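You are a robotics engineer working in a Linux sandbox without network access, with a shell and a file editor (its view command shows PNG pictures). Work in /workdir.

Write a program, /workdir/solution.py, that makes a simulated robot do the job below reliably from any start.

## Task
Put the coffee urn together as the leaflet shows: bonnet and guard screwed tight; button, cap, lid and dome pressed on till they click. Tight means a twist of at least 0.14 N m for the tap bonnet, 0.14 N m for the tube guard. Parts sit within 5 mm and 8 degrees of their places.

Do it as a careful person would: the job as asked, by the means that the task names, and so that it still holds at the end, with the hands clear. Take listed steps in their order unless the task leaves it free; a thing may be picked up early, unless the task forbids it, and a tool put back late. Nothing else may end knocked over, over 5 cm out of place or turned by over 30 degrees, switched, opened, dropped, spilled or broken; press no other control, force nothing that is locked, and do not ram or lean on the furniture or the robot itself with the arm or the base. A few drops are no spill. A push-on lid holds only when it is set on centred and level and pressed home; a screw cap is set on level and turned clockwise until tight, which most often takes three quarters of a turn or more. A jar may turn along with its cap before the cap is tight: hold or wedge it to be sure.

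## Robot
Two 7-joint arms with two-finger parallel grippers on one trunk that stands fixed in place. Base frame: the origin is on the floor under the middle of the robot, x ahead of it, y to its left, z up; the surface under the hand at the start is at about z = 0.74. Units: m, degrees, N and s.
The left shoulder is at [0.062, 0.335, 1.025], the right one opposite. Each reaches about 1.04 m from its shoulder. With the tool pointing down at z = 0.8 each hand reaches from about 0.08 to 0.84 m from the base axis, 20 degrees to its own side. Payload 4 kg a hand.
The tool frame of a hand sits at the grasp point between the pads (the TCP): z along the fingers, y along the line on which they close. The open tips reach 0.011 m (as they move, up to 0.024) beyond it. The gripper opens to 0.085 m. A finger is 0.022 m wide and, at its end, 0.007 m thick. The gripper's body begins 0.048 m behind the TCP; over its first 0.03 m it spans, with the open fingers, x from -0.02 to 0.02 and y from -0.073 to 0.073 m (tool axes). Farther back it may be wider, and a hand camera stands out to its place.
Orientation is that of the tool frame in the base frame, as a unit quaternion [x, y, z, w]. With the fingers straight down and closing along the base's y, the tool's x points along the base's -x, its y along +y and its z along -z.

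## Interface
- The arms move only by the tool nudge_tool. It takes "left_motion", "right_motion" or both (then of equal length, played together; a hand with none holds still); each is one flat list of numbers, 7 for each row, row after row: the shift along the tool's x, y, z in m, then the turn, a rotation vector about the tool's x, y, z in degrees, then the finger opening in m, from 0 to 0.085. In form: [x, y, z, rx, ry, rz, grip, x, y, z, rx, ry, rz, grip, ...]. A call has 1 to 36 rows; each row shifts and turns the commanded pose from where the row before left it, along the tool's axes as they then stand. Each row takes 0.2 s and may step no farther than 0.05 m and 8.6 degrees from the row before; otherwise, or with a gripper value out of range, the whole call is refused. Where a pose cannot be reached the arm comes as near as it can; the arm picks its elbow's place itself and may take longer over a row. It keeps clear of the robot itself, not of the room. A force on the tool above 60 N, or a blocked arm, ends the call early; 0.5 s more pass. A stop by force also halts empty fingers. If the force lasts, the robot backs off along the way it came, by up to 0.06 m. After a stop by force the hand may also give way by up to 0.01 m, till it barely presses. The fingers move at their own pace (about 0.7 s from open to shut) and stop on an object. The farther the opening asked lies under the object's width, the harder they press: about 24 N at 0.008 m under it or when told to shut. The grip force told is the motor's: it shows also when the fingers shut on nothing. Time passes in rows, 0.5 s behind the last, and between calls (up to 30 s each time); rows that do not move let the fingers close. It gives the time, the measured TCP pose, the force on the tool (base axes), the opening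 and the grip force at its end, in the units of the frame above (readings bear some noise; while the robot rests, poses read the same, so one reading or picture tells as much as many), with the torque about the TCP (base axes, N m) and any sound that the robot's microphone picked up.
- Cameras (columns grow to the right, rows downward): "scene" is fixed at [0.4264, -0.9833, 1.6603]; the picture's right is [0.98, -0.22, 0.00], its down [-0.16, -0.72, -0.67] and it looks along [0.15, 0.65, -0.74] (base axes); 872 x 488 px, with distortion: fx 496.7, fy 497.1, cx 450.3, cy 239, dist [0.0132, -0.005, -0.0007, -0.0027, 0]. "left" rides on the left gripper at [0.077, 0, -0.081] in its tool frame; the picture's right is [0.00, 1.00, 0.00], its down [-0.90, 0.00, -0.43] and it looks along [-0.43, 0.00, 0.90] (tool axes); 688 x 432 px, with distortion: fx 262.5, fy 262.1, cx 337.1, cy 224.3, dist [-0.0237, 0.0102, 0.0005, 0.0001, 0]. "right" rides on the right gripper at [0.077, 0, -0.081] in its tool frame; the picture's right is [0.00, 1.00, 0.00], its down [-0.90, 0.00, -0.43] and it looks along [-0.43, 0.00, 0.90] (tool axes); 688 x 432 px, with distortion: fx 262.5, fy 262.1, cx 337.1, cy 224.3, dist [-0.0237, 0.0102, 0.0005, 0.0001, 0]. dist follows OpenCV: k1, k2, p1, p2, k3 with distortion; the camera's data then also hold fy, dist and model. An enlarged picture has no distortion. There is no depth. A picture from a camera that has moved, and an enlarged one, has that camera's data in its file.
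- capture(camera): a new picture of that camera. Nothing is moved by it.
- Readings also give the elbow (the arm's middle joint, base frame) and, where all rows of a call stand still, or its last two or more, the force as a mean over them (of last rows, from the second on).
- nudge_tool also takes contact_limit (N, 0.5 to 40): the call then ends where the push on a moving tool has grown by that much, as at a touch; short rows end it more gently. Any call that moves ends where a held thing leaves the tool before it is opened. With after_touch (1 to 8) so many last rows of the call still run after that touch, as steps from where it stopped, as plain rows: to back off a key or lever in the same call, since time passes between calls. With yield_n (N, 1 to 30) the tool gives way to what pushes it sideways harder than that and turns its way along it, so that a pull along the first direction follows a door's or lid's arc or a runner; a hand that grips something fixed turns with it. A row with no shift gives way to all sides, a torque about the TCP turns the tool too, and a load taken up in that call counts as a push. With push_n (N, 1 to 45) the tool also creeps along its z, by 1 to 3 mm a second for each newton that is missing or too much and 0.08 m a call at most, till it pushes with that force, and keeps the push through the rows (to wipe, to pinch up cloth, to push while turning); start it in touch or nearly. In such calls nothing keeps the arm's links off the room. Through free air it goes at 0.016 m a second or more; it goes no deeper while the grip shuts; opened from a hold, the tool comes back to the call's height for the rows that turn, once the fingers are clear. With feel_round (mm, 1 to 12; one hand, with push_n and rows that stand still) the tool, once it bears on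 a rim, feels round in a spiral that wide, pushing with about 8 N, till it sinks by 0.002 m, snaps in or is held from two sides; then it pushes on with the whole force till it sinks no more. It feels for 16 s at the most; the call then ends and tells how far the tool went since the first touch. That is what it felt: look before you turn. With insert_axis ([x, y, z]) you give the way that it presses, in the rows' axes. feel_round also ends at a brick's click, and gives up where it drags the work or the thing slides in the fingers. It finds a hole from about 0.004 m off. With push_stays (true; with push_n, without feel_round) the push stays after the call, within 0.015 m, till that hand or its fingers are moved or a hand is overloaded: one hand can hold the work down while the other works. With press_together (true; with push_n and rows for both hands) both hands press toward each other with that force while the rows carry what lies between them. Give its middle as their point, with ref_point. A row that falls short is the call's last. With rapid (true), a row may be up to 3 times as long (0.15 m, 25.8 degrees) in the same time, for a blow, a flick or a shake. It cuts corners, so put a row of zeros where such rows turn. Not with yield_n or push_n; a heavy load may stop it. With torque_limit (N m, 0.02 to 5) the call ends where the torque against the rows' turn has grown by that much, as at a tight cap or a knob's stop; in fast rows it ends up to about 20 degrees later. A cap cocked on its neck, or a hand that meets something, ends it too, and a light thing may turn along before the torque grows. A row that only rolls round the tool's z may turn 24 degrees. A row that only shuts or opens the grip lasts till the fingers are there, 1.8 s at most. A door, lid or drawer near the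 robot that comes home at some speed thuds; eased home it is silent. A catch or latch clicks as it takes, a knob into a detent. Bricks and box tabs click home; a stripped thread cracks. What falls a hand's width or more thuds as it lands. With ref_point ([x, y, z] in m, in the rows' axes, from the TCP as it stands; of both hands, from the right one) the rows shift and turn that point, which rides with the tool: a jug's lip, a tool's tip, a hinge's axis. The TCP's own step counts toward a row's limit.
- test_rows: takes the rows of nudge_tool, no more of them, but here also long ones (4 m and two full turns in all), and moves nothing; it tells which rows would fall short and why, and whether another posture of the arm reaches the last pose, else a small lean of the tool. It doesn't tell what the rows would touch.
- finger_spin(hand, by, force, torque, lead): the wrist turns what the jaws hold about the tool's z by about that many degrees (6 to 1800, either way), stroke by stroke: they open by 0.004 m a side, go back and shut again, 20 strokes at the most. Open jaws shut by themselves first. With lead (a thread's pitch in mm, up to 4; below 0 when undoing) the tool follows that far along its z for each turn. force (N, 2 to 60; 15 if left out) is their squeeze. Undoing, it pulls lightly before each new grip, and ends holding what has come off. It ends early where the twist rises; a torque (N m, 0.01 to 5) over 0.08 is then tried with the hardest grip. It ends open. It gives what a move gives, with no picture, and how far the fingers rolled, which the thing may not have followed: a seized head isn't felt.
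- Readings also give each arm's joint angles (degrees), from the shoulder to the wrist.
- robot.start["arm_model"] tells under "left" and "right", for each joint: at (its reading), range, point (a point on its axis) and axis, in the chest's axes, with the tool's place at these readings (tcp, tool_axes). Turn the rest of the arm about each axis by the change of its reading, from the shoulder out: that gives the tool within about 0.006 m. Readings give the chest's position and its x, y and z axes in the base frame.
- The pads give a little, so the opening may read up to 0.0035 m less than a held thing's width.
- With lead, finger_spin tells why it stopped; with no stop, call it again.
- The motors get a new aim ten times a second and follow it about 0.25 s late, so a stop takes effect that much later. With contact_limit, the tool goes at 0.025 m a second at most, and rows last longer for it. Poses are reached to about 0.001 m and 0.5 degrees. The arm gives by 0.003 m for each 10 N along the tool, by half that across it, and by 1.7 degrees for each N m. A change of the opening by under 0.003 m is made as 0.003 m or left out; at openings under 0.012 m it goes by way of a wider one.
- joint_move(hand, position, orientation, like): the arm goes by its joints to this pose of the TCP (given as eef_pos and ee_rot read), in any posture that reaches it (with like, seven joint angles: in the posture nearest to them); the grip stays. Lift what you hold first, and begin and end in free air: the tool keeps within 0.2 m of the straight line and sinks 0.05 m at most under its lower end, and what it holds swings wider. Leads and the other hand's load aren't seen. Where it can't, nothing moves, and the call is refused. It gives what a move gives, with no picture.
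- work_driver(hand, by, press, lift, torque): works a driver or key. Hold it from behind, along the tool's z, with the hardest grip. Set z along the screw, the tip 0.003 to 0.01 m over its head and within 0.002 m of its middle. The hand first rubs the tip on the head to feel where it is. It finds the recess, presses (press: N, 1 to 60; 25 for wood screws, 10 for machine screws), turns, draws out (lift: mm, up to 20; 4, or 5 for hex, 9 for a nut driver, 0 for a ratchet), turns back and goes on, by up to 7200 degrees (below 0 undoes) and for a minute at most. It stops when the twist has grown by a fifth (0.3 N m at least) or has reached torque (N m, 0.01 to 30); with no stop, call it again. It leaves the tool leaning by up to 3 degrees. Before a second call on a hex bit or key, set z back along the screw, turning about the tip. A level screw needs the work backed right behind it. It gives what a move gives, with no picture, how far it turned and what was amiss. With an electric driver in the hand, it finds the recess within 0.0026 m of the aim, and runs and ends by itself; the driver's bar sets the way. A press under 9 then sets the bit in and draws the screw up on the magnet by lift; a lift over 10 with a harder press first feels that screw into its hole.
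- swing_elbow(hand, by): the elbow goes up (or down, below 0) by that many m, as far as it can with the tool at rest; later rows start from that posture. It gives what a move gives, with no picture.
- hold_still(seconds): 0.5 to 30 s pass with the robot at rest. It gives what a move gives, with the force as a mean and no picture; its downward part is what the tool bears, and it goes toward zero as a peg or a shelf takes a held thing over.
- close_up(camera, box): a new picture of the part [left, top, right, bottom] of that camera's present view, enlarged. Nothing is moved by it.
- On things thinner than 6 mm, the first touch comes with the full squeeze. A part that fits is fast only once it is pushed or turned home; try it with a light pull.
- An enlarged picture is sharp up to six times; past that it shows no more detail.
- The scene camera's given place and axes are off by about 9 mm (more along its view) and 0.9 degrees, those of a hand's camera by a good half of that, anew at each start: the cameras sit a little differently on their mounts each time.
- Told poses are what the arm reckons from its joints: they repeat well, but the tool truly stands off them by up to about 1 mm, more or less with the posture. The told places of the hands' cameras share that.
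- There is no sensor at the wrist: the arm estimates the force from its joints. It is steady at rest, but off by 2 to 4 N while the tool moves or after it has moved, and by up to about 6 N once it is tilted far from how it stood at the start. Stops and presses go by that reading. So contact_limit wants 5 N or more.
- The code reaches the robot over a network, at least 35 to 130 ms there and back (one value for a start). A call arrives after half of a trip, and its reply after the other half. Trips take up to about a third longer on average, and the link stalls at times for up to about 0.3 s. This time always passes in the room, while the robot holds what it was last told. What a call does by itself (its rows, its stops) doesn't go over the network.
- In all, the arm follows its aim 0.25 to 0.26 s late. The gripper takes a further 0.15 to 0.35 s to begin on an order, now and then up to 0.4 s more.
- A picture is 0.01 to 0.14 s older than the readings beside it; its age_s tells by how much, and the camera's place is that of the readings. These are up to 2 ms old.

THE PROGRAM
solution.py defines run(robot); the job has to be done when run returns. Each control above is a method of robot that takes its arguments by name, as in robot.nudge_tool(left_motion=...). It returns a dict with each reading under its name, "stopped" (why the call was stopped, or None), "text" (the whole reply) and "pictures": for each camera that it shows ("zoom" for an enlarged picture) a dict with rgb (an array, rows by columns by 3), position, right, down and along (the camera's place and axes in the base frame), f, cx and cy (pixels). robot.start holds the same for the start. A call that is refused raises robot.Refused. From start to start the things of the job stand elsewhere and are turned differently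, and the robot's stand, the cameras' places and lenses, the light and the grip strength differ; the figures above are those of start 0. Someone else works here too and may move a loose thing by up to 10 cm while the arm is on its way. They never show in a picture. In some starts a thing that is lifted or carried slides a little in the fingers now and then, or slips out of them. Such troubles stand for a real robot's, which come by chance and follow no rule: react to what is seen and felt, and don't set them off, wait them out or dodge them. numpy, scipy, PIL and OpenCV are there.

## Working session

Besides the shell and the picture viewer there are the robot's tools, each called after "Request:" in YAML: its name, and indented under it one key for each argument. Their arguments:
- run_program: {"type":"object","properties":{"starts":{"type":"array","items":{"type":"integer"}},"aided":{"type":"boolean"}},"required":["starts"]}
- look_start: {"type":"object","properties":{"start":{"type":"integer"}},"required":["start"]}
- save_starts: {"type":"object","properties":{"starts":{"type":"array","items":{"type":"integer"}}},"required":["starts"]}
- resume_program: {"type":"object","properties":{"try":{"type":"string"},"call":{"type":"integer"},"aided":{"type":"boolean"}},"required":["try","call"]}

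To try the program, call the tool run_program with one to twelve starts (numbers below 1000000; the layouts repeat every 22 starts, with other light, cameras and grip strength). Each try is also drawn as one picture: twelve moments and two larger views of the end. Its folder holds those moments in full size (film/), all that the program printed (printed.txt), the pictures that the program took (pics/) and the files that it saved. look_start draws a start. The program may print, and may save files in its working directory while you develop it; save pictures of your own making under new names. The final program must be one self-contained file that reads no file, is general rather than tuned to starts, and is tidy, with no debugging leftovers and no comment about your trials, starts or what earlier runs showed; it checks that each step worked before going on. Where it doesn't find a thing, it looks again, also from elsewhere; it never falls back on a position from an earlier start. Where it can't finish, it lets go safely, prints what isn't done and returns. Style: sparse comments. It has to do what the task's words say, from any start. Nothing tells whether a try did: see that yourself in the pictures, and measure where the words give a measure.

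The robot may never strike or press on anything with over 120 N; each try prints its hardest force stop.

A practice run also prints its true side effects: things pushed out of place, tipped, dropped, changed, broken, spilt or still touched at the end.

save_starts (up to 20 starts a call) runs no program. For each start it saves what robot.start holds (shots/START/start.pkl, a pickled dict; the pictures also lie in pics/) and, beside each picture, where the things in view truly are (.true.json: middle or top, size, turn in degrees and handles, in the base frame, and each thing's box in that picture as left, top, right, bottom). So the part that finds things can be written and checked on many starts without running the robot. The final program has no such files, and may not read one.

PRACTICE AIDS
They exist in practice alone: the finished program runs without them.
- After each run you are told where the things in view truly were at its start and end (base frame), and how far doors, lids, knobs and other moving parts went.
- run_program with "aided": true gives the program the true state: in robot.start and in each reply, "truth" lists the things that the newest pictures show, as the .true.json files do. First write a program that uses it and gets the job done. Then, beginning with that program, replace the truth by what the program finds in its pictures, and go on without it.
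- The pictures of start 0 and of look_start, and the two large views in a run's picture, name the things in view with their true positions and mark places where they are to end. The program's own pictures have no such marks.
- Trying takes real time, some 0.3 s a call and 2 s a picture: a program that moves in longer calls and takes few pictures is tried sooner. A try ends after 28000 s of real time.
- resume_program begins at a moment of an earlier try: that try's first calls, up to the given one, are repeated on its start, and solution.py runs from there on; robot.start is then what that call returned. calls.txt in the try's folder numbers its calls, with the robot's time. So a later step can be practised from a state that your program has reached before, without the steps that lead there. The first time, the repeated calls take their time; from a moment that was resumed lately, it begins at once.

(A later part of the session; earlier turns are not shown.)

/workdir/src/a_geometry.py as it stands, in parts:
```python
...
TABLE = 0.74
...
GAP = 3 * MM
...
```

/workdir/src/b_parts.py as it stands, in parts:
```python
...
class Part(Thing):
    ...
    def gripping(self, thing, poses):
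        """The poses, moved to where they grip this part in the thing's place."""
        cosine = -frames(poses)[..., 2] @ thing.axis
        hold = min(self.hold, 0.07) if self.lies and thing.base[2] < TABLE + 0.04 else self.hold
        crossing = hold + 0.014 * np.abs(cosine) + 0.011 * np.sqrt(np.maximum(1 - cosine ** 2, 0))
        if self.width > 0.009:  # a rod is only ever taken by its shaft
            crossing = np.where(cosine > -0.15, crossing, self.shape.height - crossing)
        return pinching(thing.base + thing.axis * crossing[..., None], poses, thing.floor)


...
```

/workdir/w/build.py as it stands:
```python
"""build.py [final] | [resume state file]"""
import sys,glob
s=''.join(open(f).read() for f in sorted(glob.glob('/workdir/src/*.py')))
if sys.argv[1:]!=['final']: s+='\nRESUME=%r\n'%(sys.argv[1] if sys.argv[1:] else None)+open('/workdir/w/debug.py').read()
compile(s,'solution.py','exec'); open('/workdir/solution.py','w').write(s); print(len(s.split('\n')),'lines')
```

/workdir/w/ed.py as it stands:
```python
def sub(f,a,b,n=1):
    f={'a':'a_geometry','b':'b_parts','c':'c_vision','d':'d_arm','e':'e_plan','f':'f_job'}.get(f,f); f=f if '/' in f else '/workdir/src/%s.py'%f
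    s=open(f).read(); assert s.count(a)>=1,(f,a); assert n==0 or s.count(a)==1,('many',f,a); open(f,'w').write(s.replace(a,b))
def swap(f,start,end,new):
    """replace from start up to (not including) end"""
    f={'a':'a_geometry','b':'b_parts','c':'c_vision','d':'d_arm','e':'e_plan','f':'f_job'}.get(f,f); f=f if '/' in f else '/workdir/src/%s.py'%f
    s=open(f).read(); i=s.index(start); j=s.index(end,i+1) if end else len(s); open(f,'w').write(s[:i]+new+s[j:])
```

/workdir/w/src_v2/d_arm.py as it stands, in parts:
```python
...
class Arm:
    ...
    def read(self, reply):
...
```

```bash
cd /workdir; grep -v '  fit ' runs/040_start102/log.txt | cut -c1-200 | head -150
```

```text
2 t0 > install sleeve
2 t0 > pick sleeve
2 t0 > plan sleeve
2 t0 < plan right [-19.5   0. ] None [5.7 0. ] cpu0.2
3 t720     . r  6  [ 619.8 -533.3   71.7] [-19.1   0.1] F [ 1.   0.8 -0.5] Tz0.01 T7+0.01 w30.8  q-13,51,14 
3 t720 > locate right sleeve
4 t720 PRINT Trying again: the sleeve is not where it was.
4 t720 > search sleeve
5 t723     . r  6  [ 619.1 -473.9  157.3] [-54.4  12.9] F [ 0.9 -0.9  0.5] Tz0.08 T7+0.10 w30.8  q8,39,31 
6 t725     . r  6  [ 617.9 -413.1  243.1] [-89.2  25.3] F [-0.5  0.5  0.9] Tz0.01 T7+0.04 w30.8  q30,44,51 
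7 t727     . r swing  b0.055600648007765305 [ 617.9 -413.1  243.2] [-89.4  24.8] F [0.5 0.1 0.3] Tz-0.07 T7+0.01 w30.8  q15,38,20 right hand out of reach, approached as far as the arm can: row 1
9 t729     . r  6  [ 561.5 -452.6  243.4] [-54.1  25.2] F [-1.2  0.5 -0.7] Tz0.06 T7+0.09 w30.8  q7,21,13 
10 t731     . r  6  [ 505.7 -493.4  243.4] [-19.3  25.4] F [1.5 0.  0.7] Tz-0.04 T7-0.02 w30.8  q-32,11,-14 
12 t734     . r  6  [ 525.  -559.1  242.6] [15.6 25.2] F [ 0.5  1.8 -1.5] Tz-0.10 T7+0.06 w30.8  q-64,26,-37 
13 t735     . r  6  [ 543.  -625.7  243.2] [50.6 25.3] F [-0.2  1.5  1. ] Tz0.08 T7+0.13 w30.8  q-65,45,-43 
14 t737     . r swing  b0.05413892302633137 [ 542.8 -625.3  243.2] [50.4 25.3] F [0.6 1.  0.4] Tz-0.09 T7-0.09 w30.8  q-49,38,-8 right hand out of reach, approached as far as the arm can: row 1
15 t737 < search err [-137.5  -97.8   -0.1] tilt 90.0/90 cpu1.0
15 t737 > pick sleeve
15 t737 > plan sleeve
15 t737 > make_room sleeve
16 t742     . r  4  [ 528.6 -524.1  165.2] [28.4 11.4] F [-0.3  1.8 -0.2] Tz-0.01 T7+0.03 w27.6   
17 t743     . r  4  [ 515.7 -420.9   86.4] [ 6.3 -2.4] F [0.9 0.5 1.1] Tz-0.09 T7-0.09 w27.6   
17 t743 > locate right sleeve
18 t743 PRINT Trying again: the sleeve is not where it was.
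18 t743 > search sleeve
21 t746     . r  8  [ 428.8 -421.5  379.8] [0.3 0.3] F [0.7 0.7 0.5] Tz-0.09 T7-0.09 w27.6  q0,8,16 
22 t748     . l  7  [473.4 200.2 349.2] [-45.5  -0.2] F [1.5 0.8 0.4] Tz-0.03 T7-0.03 w85.2  q28,16,16 
23 t750     . l  7  [516.8  70.  320.2] [-90.6  -0.2] F [0.5 0.1 1.9] Tz-0.02 T7-0.02 w85.2  q32,30,6 
25 t752     . l  6  [570.   56.9 329.5] [-55.6  13.9] F [ 0.1  0.  -1. ] Tz-0.12 T7-0.17 w85.2  q30,28,10 
26 t754     . l  6  [623.3  44.5 340. ] [-20.8  28.3] F [ 1.2  0.4 -0.3] Tz-0.37 T7-0.30 w85.2  q41,25,21 
28 t756     . l  6  [697.9 264.3 339.3] [-22.3  28.1] F [ 0.1  1.3 -0.9] Tz-0.18 T7-0.10 w85.2  q11,27,17 
30 t759     . l  7  [645.  262.2 333.2] [19.  18.6] F [ 0.7  2.4 -0.1] Tz-0.15 T7-0.11 w85.2  q31,28,35 
31 t761     . l  7  [590.9 261.  326.4] [60.1  9.4] F [0.4 1.2 0. ] Tz-0.04 T7-0.03 w85.2  q35,32,43 
32 t763     . l swing  b0.03612214731079198 [591.  260.7 326.6] [60.   9.4] F [ 1.2  0.4 -1.1] Tz0.01 T7-0.01 w85.2  q27,30,26 left hand out of reach, approached as far as the arm can: row 1
33 t765     . l  7  [536.9 257.9 320.1] [101.4  -0.2] F [ 0.1  1.8 -0.3] Tz0.10 T7+0.10 w85.2  q28,25,33 
35 t767     . l  5  [501.  282.6 339.7] [67.8 -0.1] F [1.6 1.3 0.2] Tz0.07 T7+0.07 w85.2  q24,18,26 
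36 t768     . l  5  [465.8 306.1 359.4] [33.5  0. ] F [-0.5  0.7  0.1] Tz-0.07 T7-0.07 w85.2  q19,12,21 
37 t770     . l  5  [429.5 329.9 379.6] [0.1 0.2] F [0.9 0.6 0. ] Tz-0.02 T7-0.02 w85.2  q14,7,17 
38 t772     . r  7  [ 482.  -498.8  348.8] [-43.2   0.1] F [ 0.5 -0.3 -0.6] Tz0.06 T7+0.06 w27.6  q-3,20,27 
39 t774     . r  7  [ 532.6 -573.2  321.2] [-86.7  -0. ] F [0.7 1.3 1.1] Tz-0.07 T7-0.07 w27.6  q-9,33,35 
41 t776     . r  6  [ 601.2 -534.7  330.7] [-51.2  14.1] F [-0.3  1.2  0.2] Tz-0.04 T7+0.02 w27.6  q0,29,29 
42 t778     . r  6  [ 670.9 -496.2  341. ] [-16.1  27.8] F [ 0.3 -0.7  1.5] Tz0.16 T7+0.19 w27.6  q-3,25,18 
44 t780     . r  8  [ 690.7 -184.7  340. ] [ 4.7 28. ] F [ 1.1 -0.2  0.1] Tz0.03 T7+0.03 w27.6  q23,27,14 
46 t782     . r  5  [ 623.2 -209.8  334.3] [38.3 18.8] F [2.  1.9 0.4] Tz-0.01 T7-0.04 w27.6  q7,24,0 
47 t784     . r  5  [ 558.2 -237.5  327. ] [70.7  9.4] F [1.3 1.8 0.9] Tz0.03 T7+0.01 w27.6  q1,24,-5 
48 t786     . r  5  [ 491.2 -263.8  319.4] [104.   -0.3] F [0.  0.  1.7] Tz0.10 T7+0.10 w27.6  q0,18,-11 
49 t786 < search err [ 4.4  5.2 -0.1] tilt 90.0/90 cpu3.8
49 t786 > pick sleeve
49 t786 > plan sleeve
49 t786 > make_room sleeve
49 t786 > rake sleeve
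50 t796     . r  1  [ 491.2 -263.6  319.7] [103.8  -0.3] F [ 0.2 -0.1  1.4] Tz0.10 T7+0.10 w0.0   
51 t798     . r  5  [ 601.5 -400.1  341.2] [87.4 13.4] F [ 1.  -0.5 -0.5] Tz0.01 T7-0.06 w0.0  q-17,35,-6 
52 t800     . r  7  [ 624.8 -404.4  262.9] [40.1  4. ] F [ 1.5  1.7 -0.5] Tz0.01 T7+0.01 w0.0  q-5,35,7 
53 t802     . r  7  [ 647.4 -410.4  184.1] [-7.1 -5.5] F [-0.2  0.3 -0.4] Tz0.00 T7-0.01 w0.0  q0,49,18 
54 t804     . r  7  [ 670.8 -415.2  105.3] [-54.1 -14.8] F [0.5 1.7 0.6] Tz0.00 T7-0.05 w0.0  q-6,62,21 
55 t807     . r  6  [ 654.9 -366.1   66.5] [-77.9 -48.4] F [ 3.   1.9 -0.3] Tz0.45 T7-0.02 w0.0  q-19,74,9 
56 t809     . r  9 c6 [ 655.  -365.2   26.9] [-77.7 -48.4] F [1.4 1.6 0.2] Tz0.23 T7+0.02 w0.0   
57 t813    TRUTH moved spacer sleeve [ 667. -320.    9.] -32.0 90 -> [ 695. -267.    9.] -24.0 90
57 t813     . r  15 c8 [ 692.8 -300.6   27. ] [-77.1 -48.4] F [2.4 0.5 0.2] Tz0.27 T7-0.03 w0.0   
58 t814     . r  1  [ 689.2 -307.7   26.5] [-77.2 -48.4] F [ 2.3  2.3 -1. ] Tz0.29 T7-0.07 w0.0   
59 t815     . r  4  [ 689.1 -307.5   66.9] [-77.2 -48.4] F [3.7 2.5 0.2] Tz0.40 T7-0.06 w0.0   
59 t815 > search sleeve
60 t819     . r  6  [ 792.1 -418.3  184.4] [-116.5  -46.4] F [1.9 1.  0.3] Tz0.10 T7-0.11 w0.0  q-21,66,11 
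61 t821     . r  6  [ 735.8 -294.7  213.7] [-101.   -10.6] F [ 1.9 -0.1 -0.3] Tz0.05 T7-0.03 w0.0  q5,57,28 
62 t824     . r  6  [ 678.8 -170.9  242.5] [-85.6  25.2] F [-0.4 -0.2  1. ] Tz0.02 T7+0.05 w0.0  q33,60,41 
64 t826     . r  6  [ 657.9 -222.9  255.3] [-50.5  17.7] F [ 0.5  0.7 -2.1] Tz-0.07 T7+0.00 w0.0  q34,40,33 
65 t828     . r  6  [ 636.1 -275.   266.8] [-15.7   9.9] F [1.2 0.1 0.4] Tz-0.03 T7-0.02 w0.0  q19,32,21 
67 t830     . r  6  [ 656.7 -319.7  258.3] [21.  14.8] F [1.2 1.9 0.1] Tz-0.08 T7-0.04 w0.0  q2,31,8 
68 t832     . r  6  [ 676.2 -364.5  251.7] [57.5 19.8] F [ 0.2  1.3 -0.1] Tz-0.07 T7-0.07 w0.0  q-15,39,-5 
69 t834     . r  6  [ 696.  -409.7  243.9] [94.2 24.8] F [ 1.   1.8 -0.1] Tz0.09 T7-0.05 w0.0  q-20,61,-12 
70 t834 < search err [ 1.8 -2.4 -0.1] tilt 90.0/90 cpu2.5
70 t834 > pick sleeve
70 t834 > plan sleeve
70 t834 > make_room sleeve
70 t834 > rake sleeve
71 t840     . r  1  [ 695.9 -409.6  243.8] [94.1 24.8] F [ 0.9  1.5 -0.1] Tz0.10 T7-0.04 w0.0   
72 t842     . r  7  [ 769.7 -281.8  210.1] [46.8 28.3] F [ 0.8  0.  -0.7] Tz0.07 T7+0.06 w0.0  q-7,47,-4 
73 t844     . r  7  [ 843.  -153.5  173.9] [-0.5 32.2] F [ 1.2 -0.7 -0.6] Tz-0.01 T7+0.05 w0.0  q27,56,28 
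74 t846     . r  7  [ 759.  -195.3  119.8] [-42.9  45.8] F [0.5 0.4 2.1] Tz-0.13 T7+0.05 w0.0  q54,69,62 
75 t849     . r swing  b0.10644040427989564 [ 759.5 -195.8  119.1] [-43.   45.7] F [-0.2 -0.1  1. ] Tz0.01 T7+0.13 w0.0  q37,57,19 right hand out of reach, approached as far as the arm can: row 1
76 t851     . r  7  [ 675.6 -236.8   65.1] [-85.2  59.1] F [1.2 0.5 2.2] Tz-0.25 T7+0.13 w0.0  q38,79,26 
77 t854     . r  9 c6 [ 675.7 -237.6   24.4] [-85.3  59.2] F [ 1.4 -0.4  0.9] Tz-0.05 T7+0.21 w0.0   
78 t855    TRUTH moved spacer sleeve [ 695. -267.    9.] -24.0 90 -> [ 710. -280.    9.] -37.0 90
78 t855     . r  6 c8 [ 698.9 -253.4   24.4] [-85.3  59.2] F [0.6 0.  3.3] Tz-0.09 T7+0.18 w0.0   
79 t856     . r  1  [ 696.6 -252.1   24.3] [-85.3  59.2] F [ 0.8 -1.1  2.8] Tz-0.06 T7+0.18 w0.0   
80 t858     . r  4  [ 696.  -251.3   64.2] [-85.2  59.1] F [2.  0.7 1.3] Tz-0.24 T7+0.19 w0.0   
80 t858 > search sleeve
81 t859     . r  6  [ 781.4 -174.2  195.3] [-50.1  45.2] F [-0.4 -0.2  0.1] Tz0.04 T7+0.09 w0.0  q35,60,18 
82 t861     . r  4  [ 672.6 -177.4  243.8] [-65.7  25.1] F [-0.7  1.2 -0.1] Tz-0.07 T7+0.00 w0.0   
84 t863     . r  6  [ 670.8 -233.5  254.8] [-30.8  17.6] F [ 0.6  1.5 -0.3] Tz-0.11 T7-0.02 w0.0  q14,35,-1 
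85 t865     . r  6  [ 668.9 -290.5  266.4] [4.4 9.8] F [-1.3  0.8  0.1] Tz-0.05 T7-0.02 w0.0  q-3,37,-14 
87 t867     . r  6  [ 679.1 -346.7  255.3] [39.2 17.2] F [0.2 2.4 0.3] Tz-0.05 T7+0.02 w0.0  q-21,38,-27 
88 t868     . r  6  [ 689.  -402.3  243.9] [74.2 24.8] F [ 1.3  0.4 -0.9] Tz0.21 T7+0.13 w0.0  q-31,53,-39 
89 t870     . r swing  b0.04832507488043512 [ 688.9 -402.5  243.6] [74.1 24.7] F [ 1.6 -0.3  0.9] Tz0.16 T7+0.06 w0.0  q-22,49,-11 right hand out of reach, approached as far as the arm can: row 1
90 t870 < search err [ 2.9 -1.4 -0.1] tilt 90.0/90 cpu0.8
90 t870 > pick sleeve
90 t870 > plan sleeve
90 t870 > make_room sleeve
91 t875     . r  5  [ 722.7 -318.3   89.1] [103.6  32.5] F [ 3.   1.1 -0.5] Tz0.18 T7-0.13 w36.0  q-14,76,-17 
91 t875 > locate right sleeve
92 t875 < locate err [ 1.1 -0.1 -0.1] tilt 90.0/90 cpu0.9
93 t877     . r  1  [ 713.9 -288.5   71.1] [103.5  32.4] F [1.8 0.6 0.2] Tz0.10 T7-0.06 w36.0   
94 t878     . r  2  [ 713.4 -284.4   65.9] [103.6  33.2] F [ 2.6  0.2 -0.6] Tz0.20 T7-0.04 w36.0   
95 t880     . r  2  [ 714.6 -286.6   69.5] [103.6  33.2] F [ 2.   0.9 -1.1] Tz0.12 T7-0.08 w36.0   
96 t880     . r  2  [ 713.7 -286.5   68.6] [103.6  33.2] F [ 1.8  1.6 -0.3] Tz0.09 T7-0.11 w36.0   
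97 t883     . r  9 c6 [ 713.9 -286.4   29.1] [103.6  33.2] F [ 2.3  0.6 -1.4] Tz0.27 T7+0.04 w36.0   
98 t884     . r  1  [ 713.9 -286.4   29. ] [103.6  33.2] F [ 2.1  0.7 -1.3] Tz0.27 T7+0.05 w26.8   
99 t886     . r  4  [ 713.6 -286.4   69.3] [103.6  33.2] F [ 2.4 -0.1 -0.1] Tz0.02 T7-0.17 w26.8 b49.2  
100 t896     . r  9  [ 687.1 -435.8  227.7] [63.3 41.8] F [ 1.1  0.8 -0.6] Tz0.09 T7-0.05 w26.8 b207.9 q-36,49,-18 
101 t899     . r  10  [ 596.7 -215.8  294.8] [81.2 36.2] F [ 2.9  0.2 -1.6] Tz0.33 T7+0.06 w26.8 b274.7 q-21,33,-23 
102 t903     . r  16  [422.4  42.9  58.2] [103.6  32.8] F [ 2.5  1.6 -1. ] Tz0.30 T7+0.02 w26.8 b38.0 q7,48,-30 
103 t904     . r swing  b0.042610751050341275 [422.3  43.   58.5] [103.6  32.9] F [ 1.7  0.9 -0.7] Tz0.19 T7+0.01 w26.8 b38.3 q20,44,-10 right hand out of reach, approached as far as the arm can: row 
104 t906     . r  5 c6 [422.7  43.5  35. ] [103.5  33. ] F [ 3.5  1.4 -0.9] Tz0.35 T7-0.02 w26.8 b14.8  
105 t908     . r  11 c6 [422.9  42.9  28.9] [103.5  32.9] F [ 3.5 -0.1 -0.5] Tz0.36 T7-0.01 w26.8 b8.7  stopped in row 8 (right hand): the force on the tool changed by as much as was asked; the comman
106 t909     . r  1  [422.8  43.1  29.6] [103.5  32.9] F [ 3.3  0.5 -2.2] Tz0.28 T7-0.08 w26.8 b9.4  
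106 t909 > let_go right
107 t910     . r  1  [422.9  43.1  29.7] [103.5  32.9] F [ 3.4  0.5 -1.9] Tz0.30 T7-0.07 w37.2 b9.5  
108 t912     . r  4  [422.5  43.2  69.6] [103.6  32.9] F [ 1.2  0.9 -0.1] Tz0.08 T7-0.06 w37.2   
108 t912 > pick sleeve
108 t912 > plan sleeve
108 t912 < plan left [ 52.8 -30. ] [460. -70.   0.] [-135.5   60. ] cpu1.1
109 t915     . r  6  [ 425.2 -111.9  173.6] [69.2 22.2] F [ 0.4  2.3 -0.1] Tz0.01 T7-0.02 w37.2  q27,17,11 
110 t916     . r  6  [ 427.6 -265.7  276.9] [34.5 11.1] F [ 0.4  1.9 -1. ] Tz0.04 T7+0.07 w37.2  q29,3,26 
111 t918     . r  6  [ 430.3 -420.   380.7] [ 0.2 -0. ] F [0.6 1.7 0.2] Tz0.03 T7+0.03 w37.2  q19,10,40 
112 t921     . l  6  [431.7 197.4 223.6] [ 26.6 -14.6] F [-0.3  0.4 -1.6] Tz0.08 T7+0.07 w30.0  q22,24,14 
113 t922     . l  6  [433.9  64.8  68.2] [ 53.2 -30. ] F [-0.1  0.1  0.7] Tz0.06 T7+0.06 w30.0  q23,44,9 
113 t922 > locate left sleeve
114 t922 < locate err [ 1.7  0.  -0.5] tilt 90.0/90 cpu0.8
115 t924     . l  1  [434.6  64.1  68.4] [ 50.5 -29.9] F [ 0.  -1.5  0.8] Tz-0.01 T7+0.03 w30.0   
116 t927     . l  9 c6 [435.   63.2  28.9] [ 50.3 -29.9] F [-0.5 -0.9 -0.8] Tz0.07 T7+0.16 w30.0   
117 t929     . l  1  [435.3  63.2  31.7] [ 50.3 -30.1] F [ 0.5 -0.4  3.2] Tz0.06 T7+0.12 w14.8   
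118 t930     . l  4  [435.4  63.5  50.4] [ 50.5 -30. ] F [ 0.3 -0.7 -0.2] Tz-0.04 T7+0.03 w8.0 b27.1  stopped in row 3 (left hand): the held thing left the tool; the commanded pose is now the measured
119 t931     . l  1  [435.4  63.4  50.4] [ 50.4 -29.9] F [ 0.3 -0.7 -0.1] Tz0.00 T7+0.04 w28.0   
119 t931 PRINT Trying again: the sleeve slipped out of the fingers.
119 t931 > search sleeve
120 t933     . l  7  [442.2  88.4  98.7] [ 10.7 -16.3] F [ 0.8  0.8 -0.9] Tz0.09 T7+0.12 w28.0  q31,41,9 
121 t935     . l  7  [447.8 114.  147.4] [-29.2  -2.2] F [ 1.1  1.  -1.2] Tz-0.14 T7-0.14 w28.0  q31,29,3 
122 t937     . l  7  [454.4 139.3 195.9] [-68.9  11.2] F [-0.3  0.9 -1.2] Tz-0.12 T7-0.15 w28.0  q11,20,-10 
123 t939     . l  7  [462.4 163.9 244. ] [-108.5   24.9] F [-0.6  0.  -0.4] Tz0.01 T7-0.02 w28.0  q-10,25,-22 
125 t941     . l  6  [421.2 123.4 255.5] [-73.5  17.6] F [ 0.5 -0.8 -0.1] Tz-0.07 T7-0.08 w28.0  q4,11,-17 
126 t942     . l  6  [381.7  83.6 266.8] [-38.1  10.3] F [ 0.4  1.4 -1.7] Tz-0.22 T7-0.22 w28.0  q24,9,-14 
128 t944     . l  6  [350.6  35.5 255.2] [-3.2 17.7] F [ 0.3  1.4 -0.4] Tz-0.24 T7-0.22 w28.0  q44,10,-13 
129 t946     . l  6  [319.4 -13.  243.6] [31.5 25.2] F [ 0.5  1.8 -2.3] Tz0.07 T7+0.08 w28.0  q64,22,-8 
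130 t946 < search err [ 1.4  1.2 -0.1] tilt 90.0/90 cpu0.8
130 t946 > pick sleeve
130 t946 > plan sleeve
130 t946 < plan right [-30.  50.] [460. -70.   0.] [108.7 -40. ] cpu1.2
131 t952     . l  10  [430.2 329.3 380.4] [-0.2  0.1] F [-1.   0.6 -0.1] Tz0.10 T7+0.10 w28.0  q6,7,8 
132 t955     . r  8  [ 411.5 -181.8  223.6] [-14.9  25. ] F [ 0.3 -0.3  0. ] Tz-0.02 T7+0.05 w30.4  q59,6,22 
```

```bash
cd /workdir; awk '$1>=108' runs/040_start102/log.txt | grep -E 'TRUTH|PRINT|< plan|< locate|c6|fit |w[0-9]\.|w1[0-9]\.' | cut -c1-200 | head -120; ls runs/040_start102/fits | grep jpg | head -40
```

```text
108 t912 < plan left [ 52.8 -30. ] [460. -70.   0.] [-135.5   60. ] cpu1.1
114 t922   fit fits/007_sleeve_locate q0.22 shift [ 2.8 -0.1 -0. ] turn 0.0
114 t922   fit fits/008_sleeve_locate q0.77 shift [ 2.5 -0.3  0.7] turn 0.1
114 t922 < locate err [ 1.7  0.  -0.5] tilt 90.0/90 cpu0.8
116 t927     . l  9 c6 [435.   63.2  28.9] [ 50.3 -29.9] F [-0.5 -0.9 -0.8] Tz0.07 T7+0.16 w30.0   
117 t929     . l  1  [435.3  63.2  31.7] [ 50.3 -30.1] F [ 0.5 -0.4  3.2] Tz0.06 T7+0.12 w14.8   
118 t930     . l  4  [435.4  63.5  50.4] [ 50.5 -30. ] F [ 0.3 -0.7 -0.2] Tz-0.04 T7+0.03 w8.0 b27.1  stopped in row 3 (left hand): the held thing left the tool; the commanded pose is now the measured
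119 t931 PRINT Trying again: the sleeve slipped out of the fingers.
130 t946 < plan right [-30.  50.] [460. -70.   0.] [108.7 -40. ] cpu1.2
135 t958   fit fits/009_sleeve_locate q0.18 shift [ 0.6 -1.9  0. ] turn 0.0
135 t958   fit fits/010_sleeve_locate q0.62 shift [-0.6 -1.7  0.6] turn 6.6
135 t958 < locate err [ 0.8 -0.6 -0.1] tilt 90.0/90 cpu0.8
135 t958 < plan right [163.9 -30. ] [420.  50.   0.] [-57.9  60. ] cpu1.2
143 t975   fit fits/011_sleeve_locate q0.20 shift [-2.4  1.2 -0.1] turn 0.0
143 t975   fit fits/012_sleeve_locate q0.71 shift [-2.1  1.3  0.7] turn 2.2
143 t975 < locate err [-1.3  0.8 -0.1] tilt 90.0/90 cpu0.8
149 t983     . r  9 c6 [392.2  53.5  29. ] [163.8 -30. ] F [ 0.4  1.  -0.7] Tz-0.04 T7+0.13 w30.4   
150 t985     . r  1  [392.4  53.8  31.4] [163.7 -30.1] F [-0.3  0.8  2.8] Tz-0.12 T7+0.04 w14.8   
151 t986     . r  4  [391.8  53.4  54.2] [163.8 -30. ] F [-0.3  1.   0.5] Tz-0.26 T7-0.06 w7.6 b31.6  stopped in row 3 (right hand): the held thing left the tool; the commanded pose is now the measure
152 t987 PRINT Trying again: the sleeve slipped out of the fingers.
166 t1008 < plan left [ 90. -40.] [460. -70.   0.] [-120.5   50. ] cpu1.3
170 t1016   fit fits/013_sleeve_locate q0.19 shift [ 0.   4.4 -0.2] turn 0.0
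170 t1016   fit fits/014_sleeve_locate q0.67 shift [0.8 1.  0.1] turn 0.1
170 t1016 < locate err [ 0.8  0.4 -0.1] tilt 90.0/90 cpu0.9
170 t1016 < plan left [  9.8 -30. ] [460. -70.   0.] [44.5 60. ] cpu1.2
173 t1022   fit fits/015_sleeve_locate q0.23 shift [ 1.2 -1.6 -0. ] turn 0.0
173 t1022   fit fits/016_sleeve_locate q0.76 shift [ 0.6 -1.9  0.4] turn 2.4
173 t1022 < locate err [ 1.4 -1.4 -0.1] tilt 90.0/90 cpu0.9
175 t1026     . l  9 c6 [441.1  48.8  29.6] [ 10.  -30.3] F [-0.2  0.3  1.3] Tz0.29 T7+0.34 w31.2   
176 t1027    TRUTH moved spacer sleeve [421.  47.   9.] -80.0 90 -> [412.  46.   9.] -118.0 90
176 t1027     . l  1  [440.9  48.8  29.2] [ 10.  -30.3] F [ 0.8 -0.7  0. ] Tz0.08 T7+0.22 w8.0   stopped in row 1 (left hand): the held thing left the tool; the commanded pose is now the measured one
178 t1030 PRINT Trying again: the fingers missed the sleeve.
178 t1030 < plan right [  9.9 -30. ] [420.  50.   0.] [-42.9  60. ] cpu1.2
183 t1039   fit fits/017_sleeve_locate q0.21 shift [-0.5  3.3 -0. ] turn 0.0
183 t1039   fit fits/018_sleeve_locate q0.77 shift [-7.2 -0.3  0.3] turn 3.7
183 t1039 < locate err [ 3.2 -0.7 -0.1] tilt 90.0/90 cpu0.9
183 t1039 < plan right [-27.7 -30. ] [420.  50.   0.] [-42.9  60. ] cpu1.3
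185 t1043   fit fits/019_sleeve_locate q0.21 shift [ 0.7 -2.  -0.1] turn 0.0
185 t1043   fit fits/020_sleeve_locate q0.75 shift [ 0.2 -1.8  0.4] turn 2.1
185 t1043 < locate err [ 3.4 -2.5 -0.1] tilt 90.0/90 cpu0.9
189 t1049     . r  9 c6 [431.9  35.1  29.2] [-27.9 -30. ] F [1.5 1.3 0.3] Tz0.31 T7+0.22 w30.8   
191 t1052    TRUTH moved spacer sleeve [412.  46.   9.] -118.0 90 -> [407.  45.   9.] -90.0 90
191 t1052     . r  1  [433.1  34.5  31.1] [-27.9 -30. ] F [3.3 2.5 1.9] Tz0.19 T7+0.02 w9.6   
193 t1054 PRINT Trying again: the fingers missed the sleeve.
193 t1054 < plan right [-28. -30.] [420.  50.   0.] [-57.9  60. ] cpu1.3
195 t1056   fit fits/021_sleeve_locate q0.17 shift [-4.4  0.5  0.2] turn 0.0
195 t1056   fit fits/022_sleeve_locate q0.75 shift [-5.3 -0.6  0.4] turn 0.6
195 t1056 < locate err [ 3.  -2.  -0.1] tilt 90.0/90 cpu0.8
195 t1056 < plan left [ -0.6 -30. ] [460. -70.   0.] [-150.5   60. ] cpu1.3
200 t1067   fit fits/023_sleeve_locate q0.24 shift [-0.5  0.5  0. ] turn 0.0
200 t1067   fit fits/024_sleeve_locate q0.76 shift [-1.1  0.5  0.4] turn 2.5
200 t1067 < locate err [ 1.9 -1.5 -0.1] tilt 90.0/90 cpu0.9
202 t1071     . l  9 c6 [427.9  43.4  29.8] [ -0.6 -30.4] F [0.2 1.3 1. ] Tz0.26 T7+0.30 w30.0   
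203 t1073     . l  1  [428.4  43.9  31.6] [ -0.6 -30.3] F [ 1.2 -0.7  2.3] Tz0.08 T7+0.15 w14.8   
204 t1074     . l  4  [428.4  44.   56.1] [ -0.6 -30.3] F [-0.2 -0.8  0.8] Tz0.18 T7+0.30 w7.6 b33.4  stopped in row 3 (left hand): the held thing left the tool; the commanded pose is now the measured
205 t1075 PRINT Trying again: the sleeve slipped out of the fingers.
216 t1090 < plan right [-30.  50.] [460. -70.   0.] [ 78.7 -40. ] cpu1.3
220 t1101   fit fits/025_sleeve_locate q0.14 shift [ 0.6 -0.1 -0. ] turn 0.0
220 t1101   fit fits/026_sleeve_locate q0.60 shift [0.8 1.3 0.5] turn 4.1
220 t1101 < locate err [ 0.8 -1.1 -0.1] tilt 90.0/90 cpu0.9
220 t1101 < plan left [-128.8  -40. ] [460. -70.   0.] [29.5 50. ] cpu1.3
226 t1115   fit fits/027_sleeve_locate q0.22 shift [-2.3 -1.2  0.1] turn 0.0
226 t1115   fit fits/028_sleeve_locate q0.72 shift [-2.3 -1.2  0.4] turn 2.1
226 t1115 < locate err [-1.4 -2.4 -0.1] tilt 90.0/90 cpu0.8
229 t1120     . l  9 c6 [394.2  16.9  27.6] [-129.3  -40. ] F [ 0.8  2.5 -1.2] Tz-0.01 T7-0.02 w30.8   
230 t1121    TRUTH moved spacer sleeve [409.  36.   9.] -39.0 90 -> [411.  41.   9.] -14.0 90
230 t1121     . l  1  [394.1  16.6  28.1] [-129.3  -40. ] F [ 1.2  2.9 -0.5] Tz0.02 T7+0.11 w9.6   
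232 t1124 PRINT Trying again: the fingers missed the sleeve.
232 t1124 < plan left [-129.2  -40. ] [460. -70.   0.] [44.5 50. ] cpu1.3
234 t1126   fit fits/029_sleeve_locate q0.15 shift [3.2 5.4 0.2] turn 0.0
234 t1126   fit fits/030_sleeve_locate q0.73 shift [2.2 6.  0.7] turn 1.5
234 t1126 < locate err [-1.2 -1.4 -0.1] tilt 90.0/90 cpu0.8
234 t1126 < plan left [-103.8  -30. ] [460. -70.   0.] [-135.5   60. ] cpu1.2
236 t1129   fit fits/031_sleeve_locate q0.24 shift [ 1.5 -0.7 -0. ] turn 0.0
236 t1129   fit fits/032_sleeve_locate q0.72 shift [ 1.5 -0.2  0.6] turn 2.5
236 t1129 < locate err [ 0.2 -1.6 -0.1] tilt 90.0/90 cpu0.8
238 t1133     . l  9 c6 [406.8  20.5  28.9] [-103.9  -29.9] F [ 0.4  3.4 -0.9] Tz0.02 T7+0.11 w29.6   
239 t1135     . l  1  [407.   19.5  31.1] [-103.4  -29.8] F [0.  2.  2.7] Tz0.06 T7+0.12 w14.8   
240 t1136     . l  4  [406.4  19.9  58.5] [-103.4  -29.8] F [ 0.1  2.4 -1.8] Tz-0.01 T7-0.05 w8.0 b36.3  stopped in row 3 (left hand): the held thing left the tool; the commanded pose is now the measu
241 t1138 PRINT Trying again: the sleeve slipped out of the fingers.
251 t1150 < plan left [-90. -30.] [460. -70.   0.] [-135.5   60. ] cpu1.2
256 t1159   fit fits/033_sleeve_locate q0.21 shift [-0.7 -7.8 -0.3] turn 0.0
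256 t1159   fit fits/034_sleeve_locate q0.67 shift [-0.7 -0.9  0. ] turn 2.8
256 t1159 < locate err [-0.7 -1.7 -0.1] tilt 90.0/90 cpu0.8
256 t1159 < plan left [-11.7 -40. ] [460. -70.   0.] [-120.5   50. ] cpu1.2
259 t1164   fit fits/035_sleeve_locate q0.24 shift [2.4 0.2 0. ] turn 0.0
259 t1164   fit fits/036_sleeve_locate q0.76 shift [2.2 0.1 0.2] turn 2.1
259 t1164 < locate err [ 1.5 -1.6 -0.1] tilt 90.0/90 cpu0.9
261 t1168     . l  9 c6 [440.9  61.7  27.1] [-12.1 -39.8] F [ 0.5  0.1 -1.4] Tz0.24 T7+0.30 w31.2   
262 t1170    TRUTH moved spacer sleeve [418.  68.   9.] -102.0 90 -> [394.  73.   9.] -167.0 90
262 t1170     . l  1  [440.7  61.7  26.9] [-12.1 -39.9] F [ 0.2 -0.1 -0.7] Tz0.09 T7+0.07 w8.4   
264 t1172 PRINT Trying again: the fingers missed the sleeve.
264 t1172 < plan left [-12. -30.] [460. -70.   0.] [29.5 60. ] cpu1.3
266 t1175   fit fits/037_sleeve_locate q0.17 shift [-9.   3.4  0.5] turn 0.0
266 t1175   fit fits/038_sleeve_locate q0.77 shift [-23.4   4.2   0.7] turn 4.5
266 t1175 < locate err [ 2.1 -2.4 -0.1] tilt 90.0/90 cpu0.9
266 t1175 < plan right [-77.2 -40. ] [420.  50.   0.] [-27.9  50. ] cpu1.4
271 t1185   fit fits/039_sleeve_locate q0.23 shift [-1.1 -2.3  0.1] turn 0.0
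271 t1185   fit fits/040_sleeve_locate q0.74 shift [-1.2 -1.7  0.1] turn 2.3
271 t1185 < locate err [ 0.9 -4.1 -0.1] tilt 90.0/90 cpu0.8
273 t1190     . r  9 c6 [399.9  47.3  27.7] [-77.6 -40.1] F [3.1 0.3 0.6] Tz0.35 T7-0.06 w30.4   
274 t1191    TRUTH moved spacer sleeve [394.  73.   9.] -167.0 90 -> [391.  79.   9.] -138.0 90
274 t1191     . r  1  [399.5  47.4  27.6] [-77.6 -40.1] F [ 3.1  0.1 -0.3] Tz0.36 T7-0.05 w9.2   
276 t1194 PRINT Trying again: the fingers missed the sleeve.
276 t1194 < plan left [-77.4 -40. ] [460. -70.   0.] [-150.5   50. ] cpu1.2
281 t1203   fit fits/041_sleeve_locate q0.15 shift [-3.5  0.5  0.2] turn 0.0
281 t1203   fit fits/042_sleeve_locate q0.80 shift [-4.2  6.8  0.3] turn 2.1
281 t1203 < locate err [-0.3 -3.3 -0.1] tilt 90.0/90 cpu0.8
281 t1203 < plan left [-48.4 -40. ] [460. -70.   0.] [59.5 50. ] cpu1.2
283 t1207   fit fits/043_sleeve_locate q0.23 shift [ 2.9 -0.6 -0.2] turn 0.0
283 t1207   fit fits/044_sleeve_locate q0.76 shift [1.  0.7 0.3] turn 2.5
283 t1207 < locate err [ 0.7 -2.6 -0.1] tilt 90.0/90 cpu0.8
286 t1212     . l  9 c6 [405.3  60.2  27.8] [-48.4 -39.8] F [ 0.2  0.4 -1. ] Tz0.24 T7+0.10 w30.4   
287 t1213    TRUTH moved spacer sleeve [391.  79.   9.] -138.0 90 -> [383.  81.   9.] -104.0 90
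287 t1213     . l  1  [405.5  60.   28.1] [-48.4 -39.8] F [ 1.1  0.9 -0.7] Tz0.35 T7+0.12 w8.8   
289 t1216 PRINT Trying again: the fingers missed the sleeve.
289 t1216 PRINT Stopping: the sleeve could not be fitted.
292 t1221 PRINT Not done: sleeve, basket, spreader, lid, dome.
001_sleeve_locate.jpg
002_sleeve_locate.jpg
003_sleeve_locate.jpg
004_sleeve_locate.jpg
005_sleeve_locate.jpg
006_sleeve_locate.jpg
007_sleeve_locate.jpg
008_sleeve_locate.jpg
009_sleeve_locate.jpg
010_sleeve_locate.jpg
011_sleeve_locate.jpg
012_sleeve_locate.jpg
013_sleeve_locate.jpg
014_sleeve_locate.jpg
015_sleeve_locate.jpg
016_sleeve_locate.jpg
017_sleeve_locate.jpg
018_sleeve_locate.jpg
019_sleeve_locate.jpg
020_sleeve_locate.jpg
021_sleeve_locate.jpg
022_sleeve_locate.jpg
023_sleeve_locate.jpg
024_sleeve_locate.jpg
025_sleeve_locate.jpg
026_sleeve_locate.jpg
027_sleeve_locate.jpg
028_sleeve_locate.jpg
029_sleeve_locate.jpg
030_sleeve_locate.jpg
031_sleeve_locate.jpg
032_sleeve_locate.jpg
033_sleeve_locate.jpg
034_sleeve_locate.jpg
035_sleeve_locate.jpg
036_sleeve_locate.jpg
037_sleeve_locate.jpg
038_sleeve_locate.jpg
039_sleeve_locate.jpg
040_sleeve_locate.jpg
```

```bash
cd /workdir; cat runs/03[3-9]_*/printed.txt | grep -i 'trying' | sort | uniq -c | sort -rn | head -50; for d in runs/039_*; do echo $d $(grep FORCE $d/log.txt | awk '{print $5}'); done
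```

```text
     32 Trying again: the bonnet is not where it was.
     28 Trying again: no hand can get at the bonnet.
     22 Trying again: the dome is not to be seen.
     13 Trying again: the guard is not where it was.
     12 Trying again: the sleeve slipped out of the fingers.
     10 Trying again: no grip on the sight tube is free.
      9 Trying again: the sight tube slipped out of the fingers.
      7 Trying again: the spreader slipped out of the fingers.
      7 Trying again: the lid slipped out of the fingers.
      7 Trying again: the cap slipped out of the fingers.
      7 Trying again: the button is not where it was.
      7 Trying again: no hand can get at the sleeve.
      6 Trying again: the sleeve is not where it was.
      6 Trying again: the right hand finds no place to look from.
      5 Trying again: the stem slipped out of the fingers.
      5 Trying again: the plunger slipped out of the fingers.
      5 Trying again: the left hand finds no place to look from.
      5 Trying again: the dome slipped out of the fingers.
      5 Trying again: the dome does not click.
      5 Trying again: the bonnet slipped out of the fingers.
      5 Trying again: the basket slipped out of the fingers.
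      4 Trying again: the urn is not to be seen.
      4 Trying again: the guard slipped out of the fingers.
      4 Trying again: the fingers met something above the button.
      4 Trying again: the button slipped out of the fingers.
      3 Trying again: the spreader is not where it was.
      3 Trying again: the right hand finds no free way.
      3 Trying again: the dome is not where it was.
      2 Trying again: no hand can get at the guard.
      1 Trying again: the urn is not where it was.
      1 Trying again: the right hand was held up on its way.
      1 Trying again: the left hand finds no free way.
      1 Trying again: the hand has no room to fit the guard.
      1 Trying again: the fingers missed the guard.
      1 Trying again: the fingers missed the dome.
      1 Trying again: the fingers missed the bonnet.
      1 Trying again: the fingers met something above the stem.
      1 Trying again: the cap is not where it was.
      1 Trying again: the bonnet cannot be moved as planned.
runs/039_start100 plunger bonnet button sight cap stem basket
runs/039_start101 plunger bonnet button sight cap stem sleeve dome
runs/039_start102 sight cap sleeve
runs/039_start108 bonnet sight stem sleeve basket spreader lid dome
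runs/039_start96 plunger button sight guard
runs/039_start97 bonnet button sight cap stem sleeve basket spreader lid
runs/039_start98 plunger guard spreader lid dome
runs/039_start99 bonnet sight cap sleeve basket spreader lid dome
```

```bash
cd /workdir; for d in runs/039_start{101,108,97,99} runs/037_start93; do echo $d; [ -f $d/log.txt ] && awk '/> install sleeve/,/> install basket/' $d/log.txt | grep -E 'FORCE|PRINT|< plan|< search' | cut -c1-140; done; python3 - <<'E'
exec(open('/workdir/w/ed.py').read())
sub('b',"""        hold = min(self.hold, 0.07) if self.lies and thing.base[2] < TABLE + 0.04 else self.hold
""","""        hold = self.hold
        if self.lies and thing.base[2] < TABLE + 0.04:
            hold = min(hold, 0.07, max(self.shape.height - 0.017, GAP))
""")
E
python3 w/build.py /workdir/runs/039_start102/state_410.pkl
```

```text
runs/039_start101
778 t1312 < plan right [ 15.9 -10. ] None [115.3 -10. ] cpu0.2
789 t1330 FORCE drop sleeve [ 538.8 -259.3  274.2]
792 t1333 PRINT Trying again: the sleeve slipped out of the fingers.
802 t1347 < search err [ 1.4 -0.3  0. ] tilt 0.0/0 cpu0.8
802 t1347 < plan right [-51.  30.] None [-34.7  30. ] cpu0.6
runs/039_start108
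507 t864 < plan right [3.2 0. ] None [19.6  0. ] cpu0.2
518 t881 FORCE drop sleeve [ 571.  -321.3  270.6]
521 t884 PRINT Trying again: the sleeve slipped out of the fingers.
530 t896 < search err [-0.6  0.8  0. ] tilt 0.0/0 cpu1.0
530 t896 < plan right [1.5 0. ] None [19.6  0. ] cpu0.2
runs/039_start97
755 t1190 < plan right [-3.3  0. ] None [25.1  0. ] cpu0.2
763 t1203 FORCE drop sleeve [ 572.3 -246.9  184.9]
766 t1207 PRINT Trying again: the sleeve slipped out of the fingers.
774 t1217 < search err [368.8 -37.7  -0.1] tilt 90.0/90 cpu1.0
774 t1217 < plan right [ 90. -30.] [480. 100.   0.] [-43.9  60. ] cpu1.6
777 t1224 PRINT Trying again: the sleeve is not where it was.
807 t1265 < search err [-0.8 -3.4 -0.1] tilt 90.0/90 cpu4.1
807 t1265 < plan right [-60. -30.] [480. 100.   0.] [-43.9  60. ] cpu1.7
812 t1278 < plan right [ 43. -10.] [ 540.  -290.     8.9] [ 90. -10.] cpu1.5
832 t1307 < plan right [-90. -30.] [480. 100.   0.] [-43.9  60. ] cpu1.5
846 t1332 PRINT Trying again: the sleeve slipped out of the fingers.
854 t1340 < search err [ 0.  -1.1 -0.1] tilt 90.0/90 cpu0.9
854 t1340 < plan left [-210.  -40.] [480. 100.   0.] [-134.3   50. ] cpu1.6
863 t1357 < plan right [-125.4    0. ] [ 530.  -300.     8.9] [0. 0.] cpu1.6
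888 t1397 < plan right [  0. -30.] [480. 100.   0.] [-43.9  60. ] cpu1.5
899 t1413 PRINT Trying again: the sleeve slipped out of the fingers.
908 t1424 < search err [ 0.6 -0.7 -0.1] tilt 90.0/90 cpu0.7
908 t1424 < plan left [ 0. 50.] [480. 100.   0.] [ 45.7 -40. ] cpu1.5
921 t1447 PRINT Trying again: the sleeve slipped out of the fingers.
933 t1464 < search err [0.6 0.  0. ] tilt 0.0/0 cpu1.0
933 t1464 < plan right [38.8  0. ] None [25.1  0. ] cpu0.2
runs/039_start99
531 t904 < plan right [-27.8 -10. ] None [-107.9  -10. ] cpu0.1
541 t920 FORCE drop sleeve [ 460.  -482.2  117.8]
544 t924 PRINT Trying again: the sleeve slipped out of the fingers.
553 t934 < search err [0.  0.2 0. ] tilt 0.0/0 cpu0.8
553 t934 < plan right [-125.2   10. ] None [12.1 10. ] cpu0.1
runs/037_start93
1884 lines
```

Request:
resume_program:
  try: "039_start102"
  call: 423
  aided: true

```text
start 102: the program ran to its end; ended at 1462 s after 451 calls; force stops 0; side effects: none; picture: runs/041_start102/film.png
truly, at the start (base frame, m): urn body middle [0.589, -0.233, 0.842], turned 178.0 degrees; tap plunger middle [0.602, -0.416, 0.765], turned -31.0 degrees; sight tube middle [0.51, -0.411, 0.787], turned -78.0 degrees; pump stem middle [0.37, -0.376, 0.804], turned -133.0 degrees; spacer sleeve middle [0.618, -0.53, 0.75], turned -44.0 degrees; coffee basket middle [0.795, -0.042, 0.76], turned 98.0 degrees; spreader plate middle [0.831, 0.195, 0.749], turned -57.0 degrees; tap bonnet middle [0.677, -0.408, 0.747], turned -74.0 degrees; tap button middle [0.383, -0.232, 0.749], turned -16.0 degrees; tube guard middle [0.596, -0.604, 0.752], turned 91.0 degrees; guard cap middle [0.507, -0.551, 0.747], turned -113.0 degrees; urn lid middle [0.492, 0.179, 0.76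], turned -105.0 degrees; lid dome middle [0.482, 0.015, 0.754], turned 110.0 degrees; tube holder middle [0.51, -0.411, 0.751], turned -78.0 degrees
truly, at the end (base frame, m): urn body middle [0.587, -0.228, 0.842], turned 178.0 degrees; tap bonnet middle [0.592, -0.11, 0.843], turned 25.0 degrees; tap button middle [0.592, -0.109, 0.867], turned -26.0 degrees; urn lid middle [0.585, -0.281, 0.958], turned -150.0 degrees; lid dome middle [0.585, -0.281, 0.983], turned 77.0 degrees; tube holder middle [0.51, -0.411, 0.751], turned -78.0 degrees
Trying again: the sleeve is not where it was.
Trying again: the sleeve is not where it was.
The urn is together.
calls 451, robot time 1462, cpu 84, mem 369 MB
```

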